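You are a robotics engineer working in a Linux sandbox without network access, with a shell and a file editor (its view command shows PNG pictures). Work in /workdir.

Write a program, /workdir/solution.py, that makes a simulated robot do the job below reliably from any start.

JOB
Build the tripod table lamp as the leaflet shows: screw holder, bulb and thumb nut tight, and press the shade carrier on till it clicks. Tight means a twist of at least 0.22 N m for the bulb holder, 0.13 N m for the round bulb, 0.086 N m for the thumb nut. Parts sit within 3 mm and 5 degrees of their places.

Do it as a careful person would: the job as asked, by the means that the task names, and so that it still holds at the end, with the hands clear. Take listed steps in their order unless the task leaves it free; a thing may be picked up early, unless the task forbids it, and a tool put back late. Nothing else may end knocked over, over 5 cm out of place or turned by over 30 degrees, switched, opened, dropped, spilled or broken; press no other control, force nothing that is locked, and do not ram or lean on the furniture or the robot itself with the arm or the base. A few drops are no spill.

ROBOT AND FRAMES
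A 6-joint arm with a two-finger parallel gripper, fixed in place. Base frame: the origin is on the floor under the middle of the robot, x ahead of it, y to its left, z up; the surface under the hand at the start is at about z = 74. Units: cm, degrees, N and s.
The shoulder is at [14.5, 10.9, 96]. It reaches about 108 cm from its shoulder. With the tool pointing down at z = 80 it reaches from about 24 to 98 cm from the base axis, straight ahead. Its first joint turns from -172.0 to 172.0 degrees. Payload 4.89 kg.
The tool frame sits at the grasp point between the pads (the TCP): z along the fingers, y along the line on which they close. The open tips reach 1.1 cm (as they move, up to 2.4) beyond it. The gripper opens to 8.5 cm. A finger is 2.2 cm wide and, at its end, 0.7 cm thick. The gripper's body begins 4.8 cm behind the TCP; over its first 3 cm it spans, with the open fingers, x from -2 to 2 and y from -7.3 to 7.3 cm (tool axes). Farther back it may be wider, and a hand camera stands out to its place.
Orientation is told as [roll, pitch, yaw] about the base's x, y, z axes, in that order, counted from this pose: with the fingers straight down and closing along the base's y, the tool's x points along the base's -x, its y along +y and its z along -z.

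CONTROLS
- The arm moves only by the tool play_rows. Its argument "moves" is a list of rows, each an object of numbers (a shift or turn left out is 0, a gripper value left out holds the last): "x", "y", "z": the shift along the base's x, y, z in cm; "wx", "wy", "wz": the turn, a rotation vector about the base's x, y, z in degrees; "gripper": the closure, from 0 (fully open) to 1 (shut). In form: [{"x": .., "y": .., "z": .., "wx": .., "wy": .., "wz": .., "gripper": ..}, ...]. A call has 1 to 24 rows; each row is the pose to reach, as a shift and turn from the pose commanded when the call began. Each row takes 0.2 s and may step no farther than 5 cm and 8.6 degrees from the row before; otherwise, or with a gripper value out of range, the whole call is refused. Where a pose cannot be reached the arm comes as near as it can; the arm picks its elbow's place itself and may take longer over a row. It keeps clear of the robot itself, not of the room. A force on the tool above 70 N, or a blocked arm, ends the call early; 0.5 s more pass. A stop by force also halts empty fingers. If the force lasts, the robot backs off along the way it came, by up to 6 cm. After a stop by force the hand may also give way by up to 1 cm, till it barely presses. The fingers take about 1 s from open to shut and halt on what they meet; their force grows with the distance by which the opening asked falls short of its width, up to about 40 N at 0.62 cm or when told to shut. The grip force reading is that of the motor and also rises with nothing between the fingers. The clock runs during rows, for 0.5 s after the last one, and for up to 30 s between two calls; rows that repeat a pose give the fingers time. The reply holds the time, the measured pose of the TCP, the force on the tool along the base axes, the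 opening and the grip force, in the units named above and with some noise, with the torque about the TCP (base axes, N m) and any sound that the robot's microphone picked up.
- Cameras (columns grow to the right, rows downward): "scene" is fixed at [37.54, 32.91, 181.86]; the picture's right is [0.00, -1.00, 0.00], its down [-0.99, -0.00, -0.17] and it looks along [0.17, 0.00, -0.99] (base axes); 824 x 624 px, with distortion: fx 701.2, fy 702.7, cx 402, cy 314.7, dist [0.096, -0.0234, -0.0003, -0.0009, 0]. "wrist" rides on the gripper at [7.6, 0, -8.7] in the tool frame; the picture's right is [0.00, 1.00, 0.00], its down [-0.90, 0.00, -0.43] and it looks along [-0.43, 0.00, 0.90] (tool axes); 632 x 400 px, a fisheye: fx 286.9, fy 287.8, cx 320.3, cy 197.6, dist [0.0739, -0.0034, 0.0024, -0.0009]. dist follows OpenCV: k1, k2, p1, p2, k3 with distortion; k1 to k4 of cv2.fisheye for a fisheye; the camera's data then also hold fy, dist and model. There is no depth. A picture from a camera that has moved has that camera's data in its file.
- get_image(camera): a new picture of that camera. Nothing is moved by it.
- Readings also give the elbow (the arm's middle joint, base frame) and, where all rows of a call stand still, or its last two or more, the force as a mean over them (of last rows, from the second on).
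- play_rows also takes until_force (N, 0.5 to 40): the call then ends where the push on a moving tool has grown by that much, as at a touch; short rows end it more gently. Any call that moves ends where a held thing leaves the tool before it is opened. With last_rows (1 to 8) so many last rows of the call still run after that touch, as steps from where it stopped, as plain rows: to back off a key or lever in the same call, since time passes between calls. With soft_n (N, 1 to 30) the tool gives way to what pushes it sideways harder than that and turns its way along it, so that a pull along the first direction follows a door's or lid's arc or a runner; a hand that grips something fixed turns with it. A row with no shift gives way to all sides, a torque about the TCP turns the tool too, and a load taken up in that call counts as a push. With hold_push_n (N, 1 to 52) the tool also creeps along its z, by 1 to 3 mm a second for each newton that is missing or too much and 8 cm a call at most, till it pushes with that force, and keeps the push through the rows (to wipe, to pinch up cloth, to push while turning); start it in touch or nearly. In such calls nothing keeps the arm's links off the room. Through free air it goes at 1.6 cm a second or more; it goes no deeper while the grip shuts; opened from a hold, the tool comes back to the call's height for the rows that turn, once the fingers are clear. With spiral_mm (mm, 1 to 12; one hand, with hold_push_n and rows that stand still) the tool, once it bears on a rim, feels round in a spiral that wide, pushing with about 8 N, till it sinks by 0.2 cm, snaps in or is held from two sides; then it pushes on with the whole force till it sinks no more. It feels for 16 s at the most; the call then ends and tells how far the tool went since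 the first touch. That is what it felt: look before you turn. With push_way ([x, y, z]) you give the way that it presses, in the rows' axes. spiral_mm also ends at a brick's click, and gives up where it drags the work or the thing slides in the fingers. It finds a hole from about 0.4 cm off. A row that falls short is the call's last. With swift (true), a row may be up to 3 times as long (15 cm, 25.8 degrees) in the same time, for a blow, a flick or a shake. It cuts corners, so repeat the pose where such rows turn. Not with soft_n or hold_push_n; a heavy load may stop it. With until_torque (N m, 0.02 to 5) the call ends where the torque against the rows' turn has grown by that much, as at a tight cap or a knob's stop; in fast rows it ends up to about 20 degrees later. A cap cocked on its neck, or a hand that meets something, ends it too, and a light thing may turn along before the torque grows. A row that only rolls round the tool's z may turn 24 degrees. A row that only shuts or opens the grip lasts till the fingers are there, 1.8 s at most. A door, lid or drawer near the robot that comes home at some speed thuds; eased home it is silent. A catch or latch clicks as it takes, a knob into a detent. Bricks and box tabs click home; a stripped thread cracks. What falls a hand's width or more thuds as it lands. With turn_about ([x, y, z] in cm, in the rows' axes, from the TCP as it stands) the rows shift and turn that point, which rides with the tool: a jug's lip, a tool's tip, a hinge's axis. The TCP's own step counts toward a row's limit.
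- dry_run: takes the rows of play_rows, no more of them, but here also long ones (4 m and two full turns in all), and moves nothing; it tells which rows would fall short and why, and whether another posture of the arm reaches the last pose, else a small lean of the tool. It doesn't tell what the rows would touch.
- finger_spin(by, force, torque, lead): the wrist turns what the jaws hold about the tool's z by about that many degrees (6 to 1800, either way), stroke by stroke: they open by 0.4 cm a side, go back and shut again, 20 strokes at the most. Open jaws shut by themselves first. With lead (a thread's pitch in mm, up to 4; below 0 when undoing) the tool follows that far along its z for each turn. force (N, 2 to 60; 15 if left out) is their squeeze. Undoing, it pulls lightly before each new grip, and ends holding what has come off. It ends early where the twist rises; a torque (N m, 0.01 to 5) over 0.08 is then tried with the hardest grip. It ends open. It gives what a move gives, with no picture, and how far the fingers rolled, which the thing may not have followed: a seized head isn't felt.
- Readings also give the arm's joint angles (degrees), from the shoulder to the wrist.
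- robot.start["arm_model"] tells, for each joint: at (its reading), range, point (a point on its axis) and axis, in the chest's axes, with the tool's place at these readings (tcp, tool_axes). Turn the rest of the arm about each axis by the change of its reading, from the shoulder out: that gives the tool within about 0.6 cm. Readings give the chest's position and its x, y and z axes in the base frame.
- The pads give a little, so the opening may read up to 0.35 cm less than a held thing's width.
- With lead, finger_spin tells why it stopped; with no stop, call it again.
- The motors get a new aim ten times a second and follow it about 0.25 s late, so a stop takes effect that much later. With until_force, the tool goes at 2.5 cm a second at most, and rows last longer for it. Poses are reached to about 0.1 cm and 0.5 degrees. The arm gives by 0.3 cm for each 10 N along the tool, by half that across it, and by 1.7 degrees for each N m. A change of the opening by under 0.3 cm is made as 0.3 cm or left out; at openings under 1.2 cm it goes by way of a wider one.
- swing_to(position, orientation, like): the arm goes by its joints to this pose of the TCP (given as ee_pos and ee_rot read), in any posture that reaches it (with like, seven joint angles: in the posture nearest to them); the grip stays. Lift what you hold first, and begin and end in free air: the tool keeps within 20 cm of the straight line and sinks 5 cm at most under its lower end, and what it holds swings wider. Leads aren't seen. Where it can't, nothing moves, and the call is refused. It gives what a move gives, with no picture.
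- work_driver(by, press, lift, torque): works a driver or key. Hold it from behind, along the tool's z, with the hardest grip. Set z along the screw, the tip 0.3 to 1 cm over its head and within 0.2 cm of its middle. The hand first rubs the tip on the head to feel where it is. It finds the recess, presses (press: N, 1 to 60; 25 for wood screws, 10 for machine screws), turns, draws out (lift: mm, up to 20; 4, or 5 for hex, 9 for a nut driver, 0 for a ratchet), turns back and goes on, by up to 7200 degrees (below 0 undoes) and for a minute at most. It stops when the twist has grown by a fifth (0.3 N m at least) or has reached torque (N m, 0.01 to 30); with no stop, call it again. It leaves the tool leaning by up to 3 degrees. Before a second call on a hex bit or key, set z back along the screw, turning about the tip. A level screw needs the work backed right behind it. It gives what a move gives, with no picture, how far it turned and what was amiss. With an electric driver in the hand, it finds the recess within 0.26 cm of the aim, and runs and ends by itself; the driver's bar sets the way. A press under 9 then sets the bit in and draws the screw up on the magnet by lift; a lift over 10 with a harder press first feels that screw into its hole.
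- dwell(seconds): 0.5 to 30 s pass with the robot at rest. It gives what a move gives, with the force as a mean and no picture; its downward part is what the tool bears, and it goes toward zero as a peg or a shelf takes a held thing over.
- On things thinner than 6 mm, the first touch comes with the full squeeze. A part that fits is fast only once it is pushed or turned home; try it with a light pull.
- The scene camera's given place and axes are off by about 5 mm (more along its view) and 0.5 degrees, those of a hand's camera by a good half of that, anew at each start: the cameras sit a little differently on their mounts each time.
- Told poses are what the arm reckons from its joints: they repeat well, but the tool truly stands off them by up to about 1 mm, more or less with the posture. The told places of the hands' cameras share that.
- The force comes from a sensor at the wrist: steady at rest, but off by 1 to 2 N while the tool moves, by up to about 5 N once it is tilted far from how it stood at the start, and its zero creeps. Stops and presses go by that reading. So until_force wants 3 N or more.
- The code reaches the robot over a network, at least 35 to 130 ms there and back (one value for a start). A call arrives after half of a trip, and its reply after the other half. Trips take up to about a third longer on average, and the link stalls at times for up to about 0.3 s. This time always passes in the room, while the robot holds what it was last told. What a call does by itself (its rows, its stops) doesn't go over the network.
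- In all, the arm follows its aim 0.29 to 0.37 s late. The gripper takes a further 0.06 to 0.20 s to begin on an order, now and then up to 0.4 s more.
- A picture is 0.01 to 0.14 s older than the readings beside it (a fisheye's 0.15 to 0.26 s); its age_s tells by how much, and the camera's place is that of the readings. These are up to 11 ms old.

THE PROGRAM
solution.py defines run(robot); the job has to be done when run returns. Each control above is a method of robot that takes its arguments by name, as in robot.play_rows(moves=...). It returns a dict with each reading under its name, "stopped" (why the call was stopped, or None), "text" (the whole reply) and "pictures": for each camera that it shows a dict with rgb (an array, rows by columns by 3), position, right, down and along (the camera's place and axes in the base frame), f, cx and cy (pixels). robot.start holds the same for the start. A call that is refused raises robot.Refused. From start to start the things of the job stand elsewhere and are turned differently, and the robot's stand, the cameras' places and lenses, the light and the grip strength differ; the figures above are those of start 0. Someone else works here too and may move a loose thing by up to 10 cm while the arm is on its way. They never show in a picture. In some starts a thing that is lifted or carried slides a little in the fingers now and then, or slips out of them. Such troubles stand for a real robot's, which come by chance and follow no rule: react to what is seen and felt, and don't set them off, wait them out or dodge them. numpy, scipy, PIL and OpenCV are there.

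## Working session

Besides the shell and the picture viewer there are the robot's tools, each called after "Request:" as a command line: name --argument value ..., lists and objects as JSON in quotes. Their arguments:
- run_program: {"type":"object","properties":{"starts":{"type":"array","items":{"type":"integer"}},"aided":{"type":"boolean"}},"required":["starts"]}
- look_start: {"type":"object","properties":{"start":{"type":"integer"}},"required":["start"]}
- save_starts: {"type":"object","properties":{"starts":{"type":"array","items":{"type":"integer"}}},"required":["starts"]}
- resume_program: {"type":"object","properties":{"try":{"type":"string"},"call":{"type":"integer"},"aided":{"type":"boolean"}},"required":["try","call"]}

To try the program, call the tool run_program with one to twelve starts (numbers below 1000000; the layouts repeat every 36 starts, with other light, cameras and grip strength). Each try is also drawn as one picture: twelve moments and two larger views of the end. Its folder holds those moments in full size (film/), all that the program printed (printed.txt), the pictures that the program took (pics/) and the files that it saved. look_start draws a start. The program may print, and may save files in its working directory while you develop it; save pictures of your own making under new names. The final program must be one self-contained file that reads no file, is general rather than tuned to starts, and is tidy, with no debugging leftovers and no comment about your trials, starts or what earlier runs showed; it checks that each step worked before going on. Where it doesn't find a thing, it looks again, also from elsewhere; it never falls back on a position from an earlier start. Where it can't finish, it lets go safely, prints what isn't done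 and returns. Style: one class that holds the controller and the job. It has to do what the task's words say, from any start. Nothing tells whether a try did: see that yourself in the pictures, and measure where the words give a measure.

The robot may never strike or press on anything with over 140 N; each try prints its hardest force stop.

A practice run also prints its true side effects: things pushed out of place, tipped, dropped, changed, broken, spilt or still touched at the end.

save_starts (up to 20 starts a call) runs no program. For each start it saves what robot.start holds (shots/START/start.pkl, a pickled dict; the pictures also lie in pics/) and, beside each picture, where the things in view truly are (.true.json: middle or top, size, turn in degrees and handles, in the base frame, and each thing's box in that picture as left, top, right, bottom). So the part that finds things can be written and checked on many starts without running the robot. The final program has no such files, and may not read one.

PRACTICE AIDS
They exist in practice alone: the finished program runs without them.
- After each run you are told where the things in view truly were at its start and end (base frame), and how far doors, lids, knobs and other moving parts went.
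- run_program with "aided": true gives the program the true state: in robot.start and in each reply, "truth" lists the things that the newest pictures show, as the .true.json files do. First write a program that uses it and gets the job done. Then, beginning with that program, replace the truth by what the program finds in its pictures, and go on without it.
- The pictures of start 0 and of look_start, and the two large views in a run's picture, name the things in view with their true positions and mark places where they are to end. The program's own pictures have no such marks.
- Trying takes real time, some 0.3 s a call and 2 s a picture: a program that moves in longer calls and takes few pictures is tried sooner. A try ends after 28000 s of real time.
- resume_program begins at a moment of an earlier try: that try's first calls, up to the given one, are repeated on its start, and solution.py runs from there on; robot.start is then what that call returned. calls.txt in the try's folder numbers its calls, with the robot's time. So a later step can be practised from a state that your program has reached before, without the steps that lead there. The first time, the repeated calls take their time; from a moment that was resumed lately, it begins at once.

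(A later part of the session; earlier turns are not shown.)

```bash
cd /workdir && sed -n 520,990p src/f_job.py
```

```text
        costs = [np.linalg.norm(spot - middle) / 12 - min(self.clearance(np.r_[spot + 10 * Z, radius + 7][None], []), 0) / 2
                 for spot in spots]
        options = sorted((cost + abs(yaw) / 90, i, yaw)
                         for i, cost in enumerate(costs) for yaw in (0, 25, -25, 55, -55, 90, -90, 135, -135, 180))
        for _, i, yaw in options:
            there = part(thing["kind"], frame(turn(Z, yaw), spots[i]) @ shifted(thing["pose"], -middle))
            if self.clearance(placed_spheres(there), others) > 1.0 and self.plan(
                    there, grasps(there, True), *self.next_goals(there), others, 0.9):
                yield there["pose"]

    def relay(self, thing, shunned=()):
        """Moves a part to a better place; one that is upset it turns over on the way if it can. False if it can't be moved."""
        kind, others = thing["kind"], self.others(thing)
        ways = [(RESTS[kind] + UPSETS.get(kind, []), False)]
        if upset(thing):
            ways.insert(0, (next_rests(thing), True))
        for rests, turning in ways:
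            holds = [hold for hold in grasps(thing, turning) if self.pick_room(thing, hold, others) > BARE]
            as_it_lies = kind in ("bulb", "carrier") and not thing.get("askew")
            places = self.places(thing if as_it_lies else settled(thing, rests, self.level), others, shunned)
            for place in itertools.islice(places, 120 if holds else 0):
                goals = [place @ twin for twin in twins(kind)] if turning else [place]
                choice = self.plan(thing, holds, goals, 4, least=BARE)
                if choice:
                    self.pick(thing, choice[0])
                    self.set_down(goals[choice[1]])
                    return True
        return False

    def clear_round(self, thing):
        """Moves away another part that keeps the hand from this one."""
        foot = self.one("foot")
        near = sorted(self.others(thing, *self.built), key=lambda other: distances_to(other, centre(thing)))
        for count, other in enumerate(near[:3], 1):
            rest = self.others(thing, *(member for gone in near[:count] for member in self.group(gone)))
            if not any(self.pick_room(thing, hold, rest) > BARE for hold in grasps(thing, False)):
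                continue
            if other is foot and len(self.built) <= KIT["leg"]:
                return self.move_foot(lambda pose: distances_to(thing, pose[:3, 3]) > 15, [0])
            if other["kind"] not in ("foot", "stand") and self.relay(other, [thing]):
                return
        self.lose(thing, "can't be reached")

    def make_ready(self, thing):
        """Sees to it that a part can be taken with a final hold."""
        for _ in range(6):
            if not upset(thing) and self.plan(thing, grasps(thing, True), *self.next_goals(thing)):
                break
            if not self.relay(thing):
                self.clear_round(thing)
        else:
            self.lose(thing, "can't be brought to lie right")
        if thing["kind"] == "bulb" and lies(thing):
            self.release(thing, self.insert(thing, STAND_SEAT))

    def free_seats(self, kind, seat, things):
        """The pose of a part's base among these things, and the poses that the part may take on it."""
        foot, base = (next((t["pose"] for t in things if t["kind"] == name), None) for name in ("foot", seat.base))
        if base is None:
            raise RuntimeError(f"the {seat.base} wasn't found")
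        taken = [apply(inverse(self.one("foot")["pose"]), leg["pose"][:3, 3]) for leg in self.built]
        return base, seat_poses(kind, seat, bearing(foot[:3, 0]) - bearing(base[:3, 0]), taken)

    def seat_plan(self, thing, seat, things):
        """The hold and the pose on its base for a part among these things, or None."""
        base, poses = self.free_seats(thing["kind"], seat, things)
        choice = self.plan(thing, grasps(thing, True), [base @ pose for pose in poses], seat.looks[0], things)
        return choice and (choice[0], poses[choice[1]])

    def insert(self, thing, seat):
        """Takes a part and sets it into or onto its base; returns its place there. The fingers still hold it."""
        choice = self.seat_plan(thing, seat, self.things)
        if not choice:
            raise RuntimeError(f"there is no room to fit the {thing['kind']}")
        base, (hold, pose) = self.one(seat.base), choice
        self.pick(thing, hold)
        if not (self.plant if thing["kind"] == "leg" else self.lower)(base, pose, seat):
            self.line(shifted(self.tool, (seat.looks[0] - seat.entry) * Z), 0.5)
            self.put_back()
            self.lose(thing, "doesn't go on")
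        return base["pose"] @ pose

    def lower(self, base, pose, seat):
        """Lowers a round part onto its base, feeling for the hole; False if it stays on the rim."""
        def over(lift, shift=0):
            return shifted(base["pose"] @ pose @ self.hold["pose"], lift * Z + shift)

        def height():
            return self.tool[2, 3] - over(0)[2, 3]

        across = unit(over(0)[:3, 1] * [1, 1, 0])
        self.go(over(seat.looks[0], seat.beside * across))
        for lift in seat.looks:
            self.line(over(lift, seat.beside * across), 0.25, until_force=5)
            self.measure_hold(self.measure_base(base))
            self.settle(over(lift, seat.beside * across))
        if seat.beside:
            self.feel((seat.entry - 1.2 - height()) * Z)
            rim = self.tool[2, 3]
            self.line(shifted(self.tool, 0.5 * Z))
            view = self.measure_base(base)
            self.measure_tip(view, over(seat.entry)[2, 3] - rim)
        for along, aside in PROBES:
            self.settle(over(height(), along * np.cross(across, Z) + aside * across))
            self.feel(-(height() + 0.7) * Z)
            if 0.15 < height() < seat.entry - 0.15:
                self.feel(-(height() + 0.7) * Z, 9)
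            if height() < min(0.45, seat.entry / 2):
                return True
            self.line(shifted(self.tool, (max(seat.entry - height(), 0) + 0.3) * Z), 0.3)
        return False

    def plant(self, foot, pose, seat):
        """Dips a tilted leg's corner into its socket, slides it to the two far walls and stands the leg up there."""
        def over(lift, *shifts):
            _, *ways = leading_corner(foot["pose"] @ pose, self.hold)
            return shifted(above("leg", foot["pose"] @ pose, self.hold, seat.entry + lift), np.dot(shifts, ways))

        def height():
            return self.tool[2, 3] - over(0, 0, 0)[2, 3]

        self.go(over(seat.looks[0], 0, seat.beside))
        self.measure_hold(self.measure_base(foot))
        self.settle(over(seat.looks[0] - 1, 0, seat.beside))
        self.feel(-seat.looks[0] * Z)
        rim, seen = height(), self.hold["pose"]
        _, ahead, outward = leading_corner(foot["pose"] @ pose, self.hold)
        slides = ((0.05 * Z, 0.9 * outward), (0.02 * Z - 0.05 * outward, 1.3 * ahead - 0.22 * Z), (0.04 * Z, 0.8 * ahead))
        for probe in LEG_PROBES:
            self.line(shifted(self.tool, (rim + 0.4 - height()) * Z), 0.3)
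            self.settle(over(rim + 0.4, *probe))
            self.feel(-1.2 * Z)
            if height() < rim - 0.1 and all(self.line(shifted(self.tool, ease)) and self.feel(way, 3) for ease, way in slides):
                self.stand_up(foot["pose"] @ pose)
                self.feel(-1.6 * Z, 8)
                if tip(self.held)[2] < foot["pose"][2, 3] + FOOT_TOP + rim - 0.8 * seat.entry:
                    return True
                self.line(shifted(self.tool, 1.8 * Z), 0.3)
                self.hold["pose"] = seen
        return False

    def stand_up(self, place):
        """Turns the leg upright about its leading corner. If the walls were felt well off where they were seen,
        the leg has pivoted between the pads by that much."""
        leg, pads = self.held, self.pads()
        corner, ahead, outward = leading_corner(place, self.hold)
        sweep = np.cross(pads[:3, 1], tip(leg) - pads[:3, 3]) * [1, 1, 0]
        off = (corner - 0.08 * ahead - leading_corner(leg["pose"], self.hold)[0]) @ unit(sweep)
        pivot = np.degrees((off - np.clip(off, -0.2, 0.2)) / np.linalg.norm(sweep))
        leg["pose"] = pads @ frame(turn(Y, pivot)) @ inverse(pads) @ leg["pose"]
        self.hold["pose"] = inverse(leg["pose"]) @ self.tool
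        shift = leading_corner(leg["pose"], self.hold)[0] - corner + 0.07 * ahead + 0.05 * outward
        self.line(shifted(place @ self.hold["pose"], shift), 0.3)

    def feel(self, way, force=4):
        """Moves the hand slowly till it bears on something, as a second touch confirms; False if it met nothing."""
        goal, idle, last = shifted(self.tool, way), np.array(self.reply["wrist_force"]), None
        while not self.line(goal, 0.08, until_force=force):
            if (idle - self.reply["wrist_force"]) @ unit(way) > 0.6 * force or last is not None and alike(last, self.tool, 0.1, 2):
                return True
            last = self.tool
        return (idle - self.reply["wrist_force"]) @ unit(way) > 0.6 * force

    def measure_base(self, base):
        """Takes a picture, which it returns, and measures in it where the part is that takes the next one."""
        view, root = self.look(), base if base["kind"] == "stand" else self.one("foot")
        seen = self.refit(root, [view], least=SEEN if base is root else GLIMPSED)
        if base["kind"] == "carrier":
            seen |= self.refit(base, [view], (base["pose"], (0.03, 0.03, 0, 0.6, 0.6, 3)))
        if base["kind"] == "shade":
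            seen |= self.refit(base, [view], (base["pose"] @ frame(pos=Z * BOSS_TOP), (0.15, 0.15, 0, 0.7, 0.7, 3)))
        if not seen:
            raise RuntimeError(f"the {base['kind']} isn't where it was")
        return view

    def release(self, thing, place):
        """Opens the fingers, backs off and checks that the part has stayed in its place."""
        self.let_go(self.hold["width"] + (0.8 if thing["kind"] == "leg" else 1.5))
        thing["pose"] = place
        seen = self.refit(thing, [self.look()], (frame(pos=centre(thing)), (0.15, 0.15, 0.05, 1, 1, 2)))
        thing["pose"] = place
        if not seen:
            self.doubted = thing
            raise RuntimeError(f"the {thing['kind']} doesn't show in its place")

    # ------------------------------------------------------------ the lamp's place

    def lamp_at(self, pose):
        """Copies of the foot and all that is built on it, with the foot at this pose."""
        foot = self.one("foot")
        return [part(thing["kind"], pose @ inverse(foot["pose"]) @ thing["pose"]) for thing in self.group(foot)]

    def move_foot(self, suits, yaws):
        """Sees to it that the foot stands at a pose that `suits` accepts."""
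        foot = self.one("foot")
        for tries in itertools.count():
            if suits(foot["pose"]):
                return
            if tries == 3:
                raise RuntimeError("the foot doesn't come to stand right")
            self.carry_foot(*self.foot_move(suits, yaws))

    def foot_move(self, suits, yaws):
        """The least move of the foot to a pose that suits, also if it turns out a little off: hold, pose and lift."""
        foot = self.one("foot")
        start, loose = foot["pose"], self.others(foot, *self.built)
        plate = placed_spheres(foot)[placed_spheres(foot)[:, 2] < self.level + 2]
        ways = [spot - start[:3, 3] for spot in self.spots(start[:3, 3], 10.5, loose, (48, 80))]
        nudges = [2.5 * heading(azimuth) for azimuth in range(0, 360, 45)]
        ways += [way for way in nudges if self.clearance(plate + np.r_[way, 0], loose) > 0]
        options = []
        for way in [0 * Z, *ways]:
            sweep = np.vstack([plate + np.r_[step, 0] for step in np.linspace(0 * Z, way, 12)[1:]])
            rises = (rise for rise in (0, 2.7, 4.2, 6.2) if not way.any() or self.clearance(sweep + [0, 0, rise, 0], loose) > 0)
            for rise in itertools.islice(rises, 1):
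                options += [(np.linalg.norm(way) / 8 + rise / 2 + abs(yaw) / 120, 1.8 + rise,
                             frame(turn(Z, yaw) @ start[:3, :3], start[:3, 3] + way)) for yaw in yaws]
        for errors in (FOOT_ERRORS, FOOT_ERRORS[:1]):
            for _, lift, pose in sorted(options, key=lambda option: option[0]):
                if all(suits(pose @ frame(turn(Z, yaw), (x, y, 0))) for x, y, yaw in errors):
                    holds = [hold for hold in grasps(foot, True)
                             if self.in_reach(shifted(start @ hold["pose"], lift * Z), shifted(pose @ hold["pose"], lift * Z))]
                    choice = self.plan(foot, holds, [pose], lift, loose)
                    if choice:
                        return choice[0], pose, lift
        raise RuntimeError("there is no good place for the lamp")

    def in_reach(self, start, end):
        """Whether the tool can go straight from one pose to another without a jump of the arm."""
        joints = [arm_joints(self.arm, pose) for pose in [start] + straight(start, end, 3)]
        return all(q is not None for q in joints) and abs(np.diff(joints, axis=0)).max(initial=0) < 30

    def carry_foot(self, hold, pose, lift):
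        """Lifts the foot by its rod, just clear of what is in the way, and sets it down at a pose."""
        foot = self.one("foot")
        try:
            self.pick(foot, hold, lift)
            self.line(shifted(pose @ self.hold["pose"], lift * Z), 1.5)
        finally:
            if self.held is foot:
                self.feel((pose[2, 3] - foot["pose"][2, 3] - 1.0) * Z, 11)
                self.let_go(hold["opening"])
            self.put(foot, frame(turn(Z, bearing(foot["pose"][:3, 0])), [*foot["pose"][:2, 3], pose[2, 3]]))
        views = [self.look(), *self.close_views(centre(foot), (22, 26, 30), ((0, 25, 0),))]
        if not self.find_turn(foot, views, 0.4):
            raise RuntimeError("the foot isn't where it was put")

    def site_suits(self, pose):
        """Whether all remaining parts can be fetched and fitted with the foot at this pose."""
        spot = pose[:3, 3]
        if not 50 < np.linalg.norm((spot - self.arm["base"])[:2]) < 77:
            return False
        if self.clearance(np.array([[*(spot + Z * height), 10.5] for height in (20, 27, 34)]), []) < AMPLE:
            return False
        things, stages = self.others(self.one("foot"), *self.built) + self.lamp_at(pose), []
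        for thing in map(self.one, STACK):
            if not self.is_built(thing):
                seat = SEATS[thing["kind"]]
                stages.append((thing, seat, things))
                base = next(other["pose"] for other in things if other["kind"] == seat.base)
                fitted = part(thing["kind"], base @ seat_poses(thing["kind"], seat)[0] @ frame(pos=-seat.travel * Z))
                things = [fitted if other is thing else other for other in things]
        return all(self.seat_plan(*stage) for stage in reversed(stages))

    # ------------------------------------------------------------ the steps

    def fit_leg(self, number):
        if len(self.built) >= number:
            return
        legs = [leg for leg in self.all("leg") if not self.is_built(leg)]
        if not legs:
            raise RuntimeError("a leg wasn't found")
        leg = max(legs, key=lambda leg: (bool(leg.get("askew")), bool(self.plan(leg, grasps(leg, True)))))
        self.make_ready(leg)
        loose = self.others(self.one("foot"), *self.built)
        self.move_foot(lambda pose: self.seat_plan(leg, SEATS["leg"], loose + self.lamp_at(pose)), range(-160, 180, 20))
        place = self.insert(leg, SEATS["leg"])
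        self.built.append(leg)
        self.release(leg, place)

    def choose_site(self):
        for kind in STACK:
            self.make_ready(self.one(kind))
        self.move_foot(self.site_suits, [0])

    def straighten(self, leg):
        """Pinches a standing leg's faces, which sets it upright in its socket, and pushes it home."""
        choice = self.plan(leg, standing_leg_grasps(leg), least=BARE)
        if not choice:
            raise RuntimeError("there is no room to straighten a leg")
        self.approach(leg, choice[0])
        self.grip(leg, choice[0]["width"])
        self.feel(-1.2 * Z, 7)
        self.let_go(2.6, 7)

    def fit(self, kind):
        thing = self.one(kind)
        if not self.is_built(thing):
            self.make_ready(thing)
            for leg in self.all("leg") if kind == "hub" else ():
                self.straighten(leg)
            place = self.insert(thing, SEATS[kind])
            self.built.append(thing)
            if kind in THREADS:
                self.centre_on(thing, place)
            else:
                self.release(thing, place)
        elif kind in THREADS:
            choice = self.plan(thing, grasps(thing, True))
            if not choice:
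                raise RuntimeError(f"there is no room to turn the {kind}")
            self.approach(thing, choice[0])
        if kind in THREADS:
            self.screw(thing)
        elif kind == "carrier":
            self.press(thing)

    def centre_on(self, thing, place):
        """Loosens the grip on a part that has just been set on, and puts the tool on that part's axis."""
        width, low = ROUND_GRIPS[thing["kind"]]
        tool = frame(leaning(bearing(-self.tool[:3, 0]), 0), thing["pose"][:3, 3] + Z * (low + finger_reach(width)))
        self.held, thing["pose"] = None, place
        self.set_gap(width + 1.0)
        self.settle(tool)

    def screw(self, thing):
        """Spins a part down its thread, then tightens it to its twist."""
        kind = thing["kind"]
        pitch, seat = THREADS[kind][0], SEATS[kind]
        try:
            for _ in range(8):
                self.read(self.robot.finger_spin(by=1800, lead=pitch, torque=0.07, force=15))
                thing["turned"] = thing.get("turned", 0) + self.reply.get("fingers rolled", 0)
                stop = self.reply["stopped"]
                if stop and "twist" not in stop:
                    self.doubted = thing
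                    raise RuntimeError(f"the {kind} doesn't screw on ({stop})")
                if stop and thing["turned"] / 360 * pitch / 10 > 0.8 * seat.travel:
                    break
            else:
                raise RuntimeError(f"the {kind} doesn't screw home")
            thing["pose"] = self.one(seat.base)["pose"] @ frame(pos=Z * (seat.height - seat.travel))
            self.tighten(thing)
            if kind == "nut":
                self.line_up(thing)
        finally:
            self.let_go(ROUND_GRIPS[kind][0] + 1.5)

    def twist_felt(self, readings):
        twists = []
        for _ in range(readings):
            self.pause()
            twists.append(self.reply["ft_torque"][2])
        return np.mean(twists)

    def take_turn(self, thing):
        """Grips a screwed part anew with the wrist wound back and bears down on it; returns the idle twist."""
        width = ROUND_GRIPS[thing["kind"]][0]
        self.set_gap(width + 1.0)
        self.settle(frame(leaning(bearing(-self.tool[:3, 0]) + self.joints[5] + 60, 0), thing["grip"]))
        idle = self.twist_felt(5)
        self.grip(thing, width)
        self.line(shifted(self.tool, -THREADS[thing["kind"]][2] * Z))
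        return idle

    def tighten(self, thing):
        """Turns a part in small steps till it bears its twist."""
        kind, thing["grip"] = thing["kind"], self.tool[:3, 3]
        tight = THREADS[kind][1]
        for _ in range(4):
            idle = self.take_turn(thing)
            while self.joints[5] < 60:
                felt = self.reply["ft_torque"][2] - idle
                if felt > tight and self.twist_felt(4) - idle > tight:
                    return
                self.line(self.tool @ frame(turn(Z, 2.5 if felt > 0.6 * tight and kind != "nut" else 5)))
        raise RuntimeError(f"the {kind} doesn't get tight")

    def line_up(self, nut):
        """Turns the tight nut on, which takes shade and carrier along, till the spokes stand between the legs.
        If the carrier rides up meanwhile, it is pushed home again."""
        shade, foot = self.one("shade"), self.one("foot")
        for _ in range(12):
            if not self.find_turn(shade, [self.look()], 0.15):
                raise RuntimeError("the shade doesn't show")
            way = (bearing(shade["pose"][:3, 0]) - bearing(foot["pose"][:3, 0]) - SEAT_YAWS["shade"][0] + 3) % 120 - 3
            if shade["pose"][2, 3] > self.one("carrier")["pose"][2, 3] + SEATS["shade"].height + 0.25:
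                self.feel(-1.0 * Z, 18)
                continue
            if way < 1.5:
                return
            way = min(0.85 * way, 60) if way > 10 else way
            if self.joints[5] + way > 75:
                self.take_turn(nut)
            self.follow([self.tool @ frame(turn(Z, yaw)) for yaw in np.linspace(0, way, int(way / 3) + 2)[1:]])
            self.put(shade, shade["pose"] @ frame(turn(Z, -way)))
        raise RuntimeError("the shade doesn't line up with the legs")

    def press(self, carrier):
        """Shuts the fingers round the carrier's stud, which sets it upright, and presses on its saddle till it clicks.
        Each new try is made across the last one."""
        across = carrier["across"] = 90 - carrier.get("across", 90)
        holds = [dict(grasp(leaning(azimuth, 0), Z * (SADDLE_TOP + 0.5), 1.0), opening=3.2) for azimuth in (across, across + 180)]
        upright = part("carrier", frame(turn(Z, bearing(carrier["pose"][:3, 0])), carrier["pose"][:3, 3]))
        choice = self.plan(upright, holds, things=self.others(carrier))
        if not choice:
            raise RuntimeError("there is no room to press the carrier")
        tool = upright["pose"] @ choice[0]["pose"]
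        self.set_gap(3.2)
        self.go(backed(tool, 5))
        self.line(tool, 0.5, until_force=5)
        self.set_gap(1.0)
        idle, clicked = self.reply["wrist_force"][2], False
        while not clicked and self.reply["wrist_force"][2] - idle < 40 and self.tool[2, 3] > tool[2, 3] - 2.5:
            self.line(shifted(self.tool, -0.2 * Z))
            clicked = "snap" in str(self.reply.get("heard"))
        for _ in range(3):
            self.line(shifted(self.tool, 0.8 * Z))
        self.line(backed(tool, 5), 1.0)
        if not clicked:
            raise RuntimeError("the carrier doesn't click on")
        height = SEATS["carrier"].height - SEATS["carrier"].travel
        carrier["pose"] = frame(upright["pose"][:3, :3], apply(self.one("holder")["pose"], height * Z))

    def rise(self):
        """Lifts the hand, and what it holds, straight up above the lamp's height, as far as there is room."""
        def room(pose):
            return self.room_at(arm_joints(self.arm, pose), self.gap, self.others(self.held))

        lowest = placed_spheres(self.held)[:, 2].min() if self.held else self.tool[2, 3]
        least = min(0, room(self.tool) - 0.2)
        poses = straight(self.tool, shifted(self.tool, max(self.level + 29.5 - lowest, 0) * Z), 1.5)
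        self.follow(list(itertools.takewhile(lambda pose: room(pose) > least, poses)))

    def attempt(self, step):
        """Runs a step; after a failure it looks over the table again, empties the hand and tries anew."""
        for tries in range(12):
            try:
                if tries and step != self.survey:
                    self.rise()
                    self.survey()
                    self.put_back()
                step()
                return True
            except (RuntimeError, self.robot.Refused) as trouble:
                print(f"Trouble: {trouble}.")
        return False

    def withdraw(self):
        """Puts down what the hand holds and lifts it clear of the table."""
        self.rise()
        self.put_back()
        self.go(self.lookout(bearing(self.tool[:3, 3] - self.arm["base"]), 48, 0, 38))

    def build(self):
        steps = [("finding the parts", self.survey), *((f"leg {n}", functools.partial(self.fit_leg, n)) for n in (1, 2, 3)),
                 ("placing the foot", self.choose_site), *((kind, functools.partial(self.fit, kind)) for kind in STACK)]
        while steps and self.attempt(steps[0][1]):
            steps.pop(0)
        try:
            self.withdraw()
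        except (RuntimeError, self.robot.Refused) as trouble:
            print(f"Trouble: {trouble}.")
        print("Not done: " + ", ".join(name for name, _ in steps) + "." if steps else "The lamp is built.")


def run(robot):
    LampBuilder(robot).build()
```

```bash
cd /workdir && cat src/a_base.py src/b_shapes.py
```

```text
import functools
import itertools
from types import SimpleNamespace

import cv2
import numpy as np
from scipy import ndimage
from scipy.sparse import csgraph
from scipy.spatial import KDTree
from scipy.spatial.distance import cdist
from scipy.spatial.transform import Rotation

X, Y, Z = np.eye(3)
TOOL_DOWN = np.diag([-1.0, 1.0, -1.0])


def remembered(function):
    """Keeps a function's results for arguments that are numbers or arrays."""
    results = {}

    def wrapper(*arguments):
        key = tuple((np.round(argument, 3) + 0.0).tobytes() for argument in arguments)
        if key not in results:
            results[key] = function(*arguments)
        return results[key]
    return wrapper


# ---------------------------------------------------------------- geometry

def unit(v):
    v = np.asarray(v, float)
    return v / np.maximum(np.linalg.norm(v, axis=-1, keepdims=True), 1e-12)


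def turn(axis, degrees):
    """Rotation matrix about an axis."""
    return cv2.Rodrigues(unit(axis) * np.radians(degrees))[0]


def frame(rot=np.eye(3), pos=(0, 0, 0)):
    """4 x 4 pose from a rotation matrix and a position."""
    pose = np.eye(4)
    pose[:3, :3], pose[:3, 3] = rot, pos
    return pose


def inverse(pose):
    return np.linalg.inv(pose)


def apply(pose, points):
    return np.asarray(points, float) @ pose[:3, :3].T + pose[:3, 3]


def shifted(pose, by):
    return frame(pose[:3, :3], pose[:3, 3] + by)


def twist(six):
    """Pose from a shift in cm and a rotation vector in degrees."""
    return frame(cv2.Rodrigues(np.radians(np.asarray(six[3:], float)))[0], six[:3])


def difference(start, end):
    """Shift and rotation vector, along the base axes, that lead from one pose to another."""
    rot = Rotation.from_matrix(end[:3, :3] @ start[:3, :3].T)
    return np.r_[end[:3, 3] - start[:3, 3], rot.as_rotvec(degrees=True)]


def alike(a, b, distance, degrees):
    way = difference(a, b)
    return np.linalg.norm(way[:3]) < distance and np.linalg.norm(way[3:]) < degrees


def moved(pose, six):
    return frame(twist(six)[:3, :3] @ pose[:3, :3], pose[:3, 3] + six[:3])


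def heading(degrees):
    return np.array([np.cos(np.radians(degrees)), np.sin(np.radians(degrees)), 0.0])


def bearing(v):
    return np.degrees(np.arctan2(v[1], v[0]))


def angle(a, b):
    return np.degrees(np.arccos(np.clip(unit(a) @ unit(b), -1, 1)))


def wrap(degrees, period=360.0):
    return (degrees + period / 2) % period - period / 2


def spaced(a, b, step):
    """Evenly spaced points on a segment, its ends left out."""
    a, b = np.asarray(a, float), np.asarray(b, float)
    n = max(1, int(round(np.linalg.norm(b - a) / step)))
    return a + np.outer((np.arange(n) + 0.5) / n, b - a)


# ---------------------------------------------------------------- the parts
# A shape is a list of pieces (kind, surface, data). Round parts stand on their origin, z up.
# A surface weighs the two picture channels, lightness and warmth, in which its outline shows.

WOOD, BRASS, WHITE, BLUE = (0.2, 0.8), (0.3, 0.8), (1.3, 0.4), (0.4, 0.8)
CLOTH, HOLE, STEEL = (1.0, 1.6), (1.0, 0.0), None

SOCKET_RADIUS, SOCKET_FLOOR, FOOT_TOP, ROD_TOP = 5.4, 1.0, 2.4, 16.2
LEG_HALF, LEG_OFFSET, LEG_KINK, LEG_WIDTH, LEG_THICK = 6.6, 1.98, 4.91, 0.65, 0.7
GLOBE_HEIGHT, GLOBE_RADIUS, STAND_FLOOR = 4.75, 1.95, 0.4
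SADDLE_TOP, STUD_TOP, BOSS_BOTTOM, BOSS_TOP = 9.71, 11.95, 9.14, 10.58


def lathe(surface, *outline):
    """A round piece; its outline (radius, height) runs anticlockwise."""
    return "lathe", surface, np.array(outline, float)


def tube(surface, inner, outer, low, high):
    return lathe(surface, (inner, low), (outer, low), (outer, high), (inner, high))


def disc(surface, radius, height, low_bevel, high_bevel):
    return lathe(surface, (0, 0), (radius - low_bevel, 0), (radius, low_bevel), (radius, height - high_bevel),
                 (radius - high_bevel, height), (0, height))


def wire(surface, a, b, radius):
    return "wire", surface, np.array([[*a, radius], [*b, radius]], float)


def round_hole(radius, height):
    return "mark", HOLE, np.array([heading(a) * radius + Z * height for a in range(0, 360, 20)])


def socket_hole(degrees):
    corners = [(SOCKET_RADIUS + 0.66 * i, 0.76 * j, FOOT_TOP) for i, j in ((1, 1), (-1, 1), (-1, -1), (1, -1))]
    return "mark", HOLE, np.array(corners) @ turn(Z, degrees).T


def leg_piece():
    half = np.array([(LEG_OFFSET - LEG_WIDTH, -LEG_KINK), (LEG_OFFSET - LEG_WIDTH, -LEG_HALF),
                     (LEG_OFFSET + LEG_WIDTH, -LEG_HALF), (LEG_OFFSET + LEG_WIDTH, -LEG_KINK)])
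    return "prism", WOOD, np.vstack([half, -half])


def globe_outline():
    arc = np.radians(np.arange(-25, 90, 11.5))
    return [*zip(GLOBE_RADIUS * np.cos(arc), GLOBE_HEIGHT + GLOBE_RADIUS * np.sin(arc)),
            (0, GLOBE_HEIGHT + GLOBE_RADIUS)]


SHAPES = {
    "foot": [disc(WOOD, 7.51, FOOT_TOP, 0.13, 0.2), tube(STEEL, 0, 0.68, FOOT_TOP, 14.2), tube(STEEL, 0, 0.49, 14.2, ROD_TOP),
             socket_hole(0), socket_hole(120), socket_hole(240)],
    "leg": [leg_piece()],
    "hub": [disc(WOOD, 2.85, 2.0, 0.1, 0.19), round_hole(0.51, 2.0)],
    "holder": [lathe(WHITE, (0, 0), (2.77, 0), (2.8, 0.4), (2.22, 0.4), (2.22, 2.88), (2.13, 2.88), (2.13, 3.58), (0, 3.58)),
               round_hole(0.75, 3.5), round_hole(0.45, 0)],
    "stand": [tube(BLUE, 0, 2.4, 0, 2.0), round_hole(0.8, 2.0)],
    "bulb": [lathe(WHITE, (0, 1.48), (1.05, 1.48), (1.21, 2.7), (1.51, 3.46), *globe_outline()), tube(STEEL, 0, 0.55, 0, 1.48)],
    "carrier": [tube(BRASS, 2.33, 2.68, 0, 1.17), tube(BRASS, 0, 1.07, 8.95, SADDLE_TOP),
                tube(BRASS, 0, 0.26, SADDLE_TOP, STUD_TOP),
                *(wire(BRASS, (2.64 * s, 0, 1.17), (2.64 * s, 0, 7.9), 0.19) for s in (1, -1)),
                *(wire(BRASS, (2.64 * s, 0, 7.9), (s, 0, 9.27), 0.19) for s in (1, -1))],
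    "shade": [tube(BRASS, 0, 1.18, BOSS_BOTTOM, BOSS_TOP), round_hole(0.31, BOSS_TOP), tube(CLOTH, 8.54, 8.85, 0, 10.03),
              *(wire(BRASS, heading(a) * 1.3 + Z * 9.5, heading(a) * 8.3 + Z * 9.5, 0.17) for a in (0, 120, 240))],
    "nut": [lathe(BRASS, (0, 0), (0.9, 0), (0.92, 0.25), (1.3, 0.42), (1.3, 1.73), (1.13, 1.97), (0.53, 2.3), (0, 2.4)),
            round_hole(0.29, 0)],
}

# How a part can rest on the table: its pose there, and the turn after which it looks the same.
UPRIGHT = frame()
RESTS = {
    "foot": [(UPRIGHT, 0)],
    "leg": [(frame(turn(X, 90 * s), Z * 0.73), 180) for s in (1, -1)],
    "hub": [(UPRIGHT, 0)],
    "holder": [(UPRIGHT, 0)],
    "stand": [(UPRIGHT, 0)],
    "bulb": [(frame(turn(Y, 73.5), Z * 0.53), 360)],
    "carrier": [*((frame(turn(Y, 101) @ turn(Z, 90 + roll), Z * 2.9), 360) for roll in (14, -14)),
                (frame(turn(Y, 90), Z * 2.75), 360), (UPRIGHT, 180)],
    "shade": [(UPRIGHT, 120)],
    "nut": [(UPRIGHT, 0)],
}

# How else it may lie after a fall: on its side, then on its head.
UPSETS = {
    "leg": [(frame(turn(Y, -71), Z * 0.89), 360)],
    "hub": [(frame(turn(Y, 90), Z * 2.85), 360), (frame(turn(Y, 180), Z * 2.0), 0)],
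    "holder": [(frame(turn(Y, 102), Z * 2.82), 360), (frame(turn(Y, 180), Z * 3.58), 0)],
    "shade": [(frame(turn(Y, 90), Z * 8.85), 360)],
    "nut": [(frame(turn(Y, 90), Z * 1.3), 360), (frame(turn(Y, 141), Z * 2.23), 360), (frame(turn(Y, 180), Z * 2.4), 0)],
}


def polygon_distance(corners, points):
    """Signed distance of points in a plane from a polygon."""
    edge = np.roll(corners, -1, 0) - corners
    u, v = points[:, :1] - corners[:, 0], points[:, 1:] - corners[:, 1]
    t = np.clip((u * edge[:, 0] + v * edge[:, 1]) / (edge ** 2).sum(1), 0, 1)
    nearest = np.sqrt(((u - t * edge[:, 0]) ** 2 + (v - t * edge[:, 1]) ** 2).min(1))
    crossed = ((v >= 0) != (v >= edge[:, 1])) & ((u * edge[:, 1] < v * edge[:, 0]) == (edge[:, 1] > 0))
    return np.where(crossed.sum(1) % 2, -nearest, nearest)


def shape_distance(shape, points):
    """Signed distance of points, given in the shape's own frame."""
    nearest = np.full(len(points), np.inf)
    for kind, _, data in shape:
        if kind == "lathe":
            d = polygon_distance(data, np.c_[np.hypot(points[:, 0], points[:, 1]), points[:, 2]])
        elif kind == "prism":
            a, b = polygon_distance(data, points[:, ::2]), abs(points[:, 1]) - LEG_THICK
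            d = np.hypot(np.maximum(a, 0), np.maximum(b, 0)) + np.minimum(np.maximum(a, b), 0)
        elif kind == "wire":
            p, run = points - data[0, :3], data[1, :3] - data[0, :3]
            d = np.linalg.norm(p - np.outer(np.clip(p @ run / (run @ run), 0, 1), run), axis=1) - data[0, 3]
        else:
            continue
        nearest = np.minimum(nearest, d)
    return nearest


@functools.lru_cache(maxsize=None)
def part_box(kind):
    """Middle and half size of the box round a part."""
    corners = []
    for piece, _, data in SHAPES[kind]:
        for side in (1, -1):
            if piece == "lathe":
                corners += [(side * r, side * r, z) for r, z in data]
            elif piece == "prism":
                corners += [(x, side * LEG_THICK, z) for x, z in data]
            elif piece == "wire":
                corners += [end[:3] + side * end[3] for end in data]
    low, high = np.min(corners, 0), np.max(corners, 0)
    return (high + low) / 2, (high - low) / 2 + 0.15


@functools.lru_cache(maxsize=None)
def part_spheres(kind):
    """Spheres that cover a part, in its own frame."""
    middle, half = part_box(kind)
    step = max(0.7, np.median(half) / 6)
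    axes = [m + step * np.arange(-(h // step) - 1, h // step + 1.5) for m, h in zip(middle, half)]
    cells = np.stack(np.meshgrid(*axes), -1).reshape(-1, 3)
    outside = np.maximum(shape_distance(SHAPES[kind], cells), 0)
    return np.c_[cells, 0.65 * step - 0.7 * outside][outside < 0.45 * step]


def part(kind, pose):
    return dict(kind=kind, pose=pose)


def lies(thing):
    return thing["pose"][2, 2] < 0.9


def upset(thing):
    """Whether a round part has to be turned over before it can be fitted."""
    return thing["kind"] in ("hub", "holder", "shade", "nut") and thing["pose"][2, 2] < 0.7


def next_rests(thing):
    """The rests of an upset part that are a quarter turn nearer to upright."""
    return UPSETS[thing["kind"]][:1] if thing["pose"][2, 2] < -0.7 else RESTS[thing["kind"]]


def twins(kind):
    """Turns after which a part rests as before."""
    axis, step = {"leg": (Y, 180), "carrier": (Z, 180)}.get(kind, (Z, 20))
    return [frame(turn(axis, degrees)) for degrees in range(0, 360, step)]


def resting(kind, rest, yaw, spot):
    """A part in one of its rests, turned by `yaw`, with its middle over a spot on the table."""
    return part(kind, frame(turn(Z, yaw), spot) @ shifted(rest, -centre(part(kind, rest)) * [1, 1, 0]))


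def settled(thing, rests, level):
    """A part as it lies when tipped, the shortest way, into one of these rests."""
    kind, pose = thing["kind"], thing["pose"]
    rest = max((rest @ twin for rest, _ in rests for twin in twins(kind)), key=lambda rest: rest[2, :3] @ pose[2, :3])
    spin = pose[:3, :3] @ rest[:3, :3].T
    return resting(kind, rest, bearing([spin[0, 0] + spin[1, 1], spin[1, 0] - spin[0, 1]]), [*centre(thing)[:2], level])


def centre(thing):
    return apply(thing["pose"], part_box(thing["kind"])[0])


def tip(thing):
    """The middle of an upright part's lower end."""
    end = np.sign(thing["pose"][2, 2]) * np.array([LEG_OFFSET, 0, -LEG_HALF])
    return apply(thing["pose"], end * (thing["kind"] == "leg"))


def placed_spheres(thing):
    spheres = part_spheres(thing["kind"])
    return np.c_[apply(thing["pose"], spheres[:, :3]), spheres[:, 3]]


def part_distance(thing, points, within):
    """Distance of points from a part; beyond `within` it is only a lower bound."""
    middle, half = part_box(thing["kind"])
    local = apply(inverse(thing["pose"]), points)
    d = np.linalg.norm(np.maximum(abs(local - middle) - half, 0), axis=1)
    near = d <= within
    if near.any():
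        d[near] = shape_distance(SHAPES[thing["kind"]], local[near])
    return d


def lathe_contour(outline, eye, step):
    """Points and tangents of a round piece's silhouette."""
    radius, towards = max(np.hypot(*eye[:2]), 1e-6), np.arctan2(eye[1], eye[0])
    edges = unit(np.roll(outline, -1, 0) - outline)
    normals = edges[:, ::-1] * [1, -1]
    for i, (corner, normal, before) in enumerate(zip(outline, normals, np.roll(normals, 1, 0))):
        if normal[0] > 0.05:
            r, z = spaced(corner, outline[(i + 1) % len(outline)], step).T
            cosine = (r - normal[1] * (eye[2] - z) / normal[0]) / radius
            r, z, cosine = (v[abs(cosine) < 0.97] for v in (r, z, cosine))
            for around in (towards + np.arccos(cosine), towards - np.arccos(cosine)):
                out = np.c_[np.cos(around), np.sin(around), 0 * around]
                points = out * r[:, None] + Z * z[:, None]
                yield points, np.cross(out * normal[0] + Z * normal[1], points - eye)
        if corner[0] > 0.2 and before[0] * normal[1] > before[1] * normal[0]:
            around = np.linspace(0, 2 * np.pi, max(12, int(6.3 * corner[0] / step)), endpoint=False)
            sight = np.c_[radius * np.cos(around - towards) - corner[0], np.full(len(around), eye[2] - corner[1])]
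            around = around[(sight @ normal) * (sight @ before) < 0]
            yield (np.c_[corner[0] * np.cos(around), corner[0] * np.sin(around), np.full(len(around), corner[1])],
                   np.c_[-np.sin(around), np.cos(around), 0 * around])


def piece_contour(kind, data, eye, step):
    """Points and tangents of the lines that a piece shows to an eye."""
    if kind == "lathe":
        yield from lathe_contour(data, eye, step)
    elif kind == "wire":
        run = data[1, :3] - data[0, :3]
        points = spaced(data[0, :3], data[1, :3], 1.5 * step)
        for side in (1, -1):
            yield points + side * data[0, 3] * unit(np.cross(run, points - eye)), points * 0 + run
    else:
        corners = data if kind == "mark" else np.insert(data, 1, 0, axis=1)
        for a, b in zip(corners, np.roll(corners, -1, 0)):
            trim = unit(b - a) * min(0.15, 0.2 * np.linalg.norm(b - a))
            points = spaced(a + trim, b - trim, step)
            if kind == "mark":
                yield points, points * 0 + b - a
                continue
            for side in (1, -1):
                if (side * eye[1] > LEG_THICK) != ((eye - a) @ np.cross(Y, b - a) > 0):
                    yield points + side * LEG_THICK * Y, points * 0 + b - a


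def contour(thing, eye):
    """Points, tangents and channel weights of a part's outline, in its own frame."""
    step = max(0.15, np.linalg.norm(eye - centre(thing)) / 130)
    eye = apply(inverse(thing["pose"]), eye)
    rows = np.vstack([np.c_[points, unit(tangents), np.tile(surface, (len(points), 1))]
                      for kind, surface, data in SHAPES[thing["kind"]] if surface
                      for points, tangents in piece_contour(kind, data, eye, step)])
    return rows[:, :3], rows[:, 3:6], rows[:, 6:]
```

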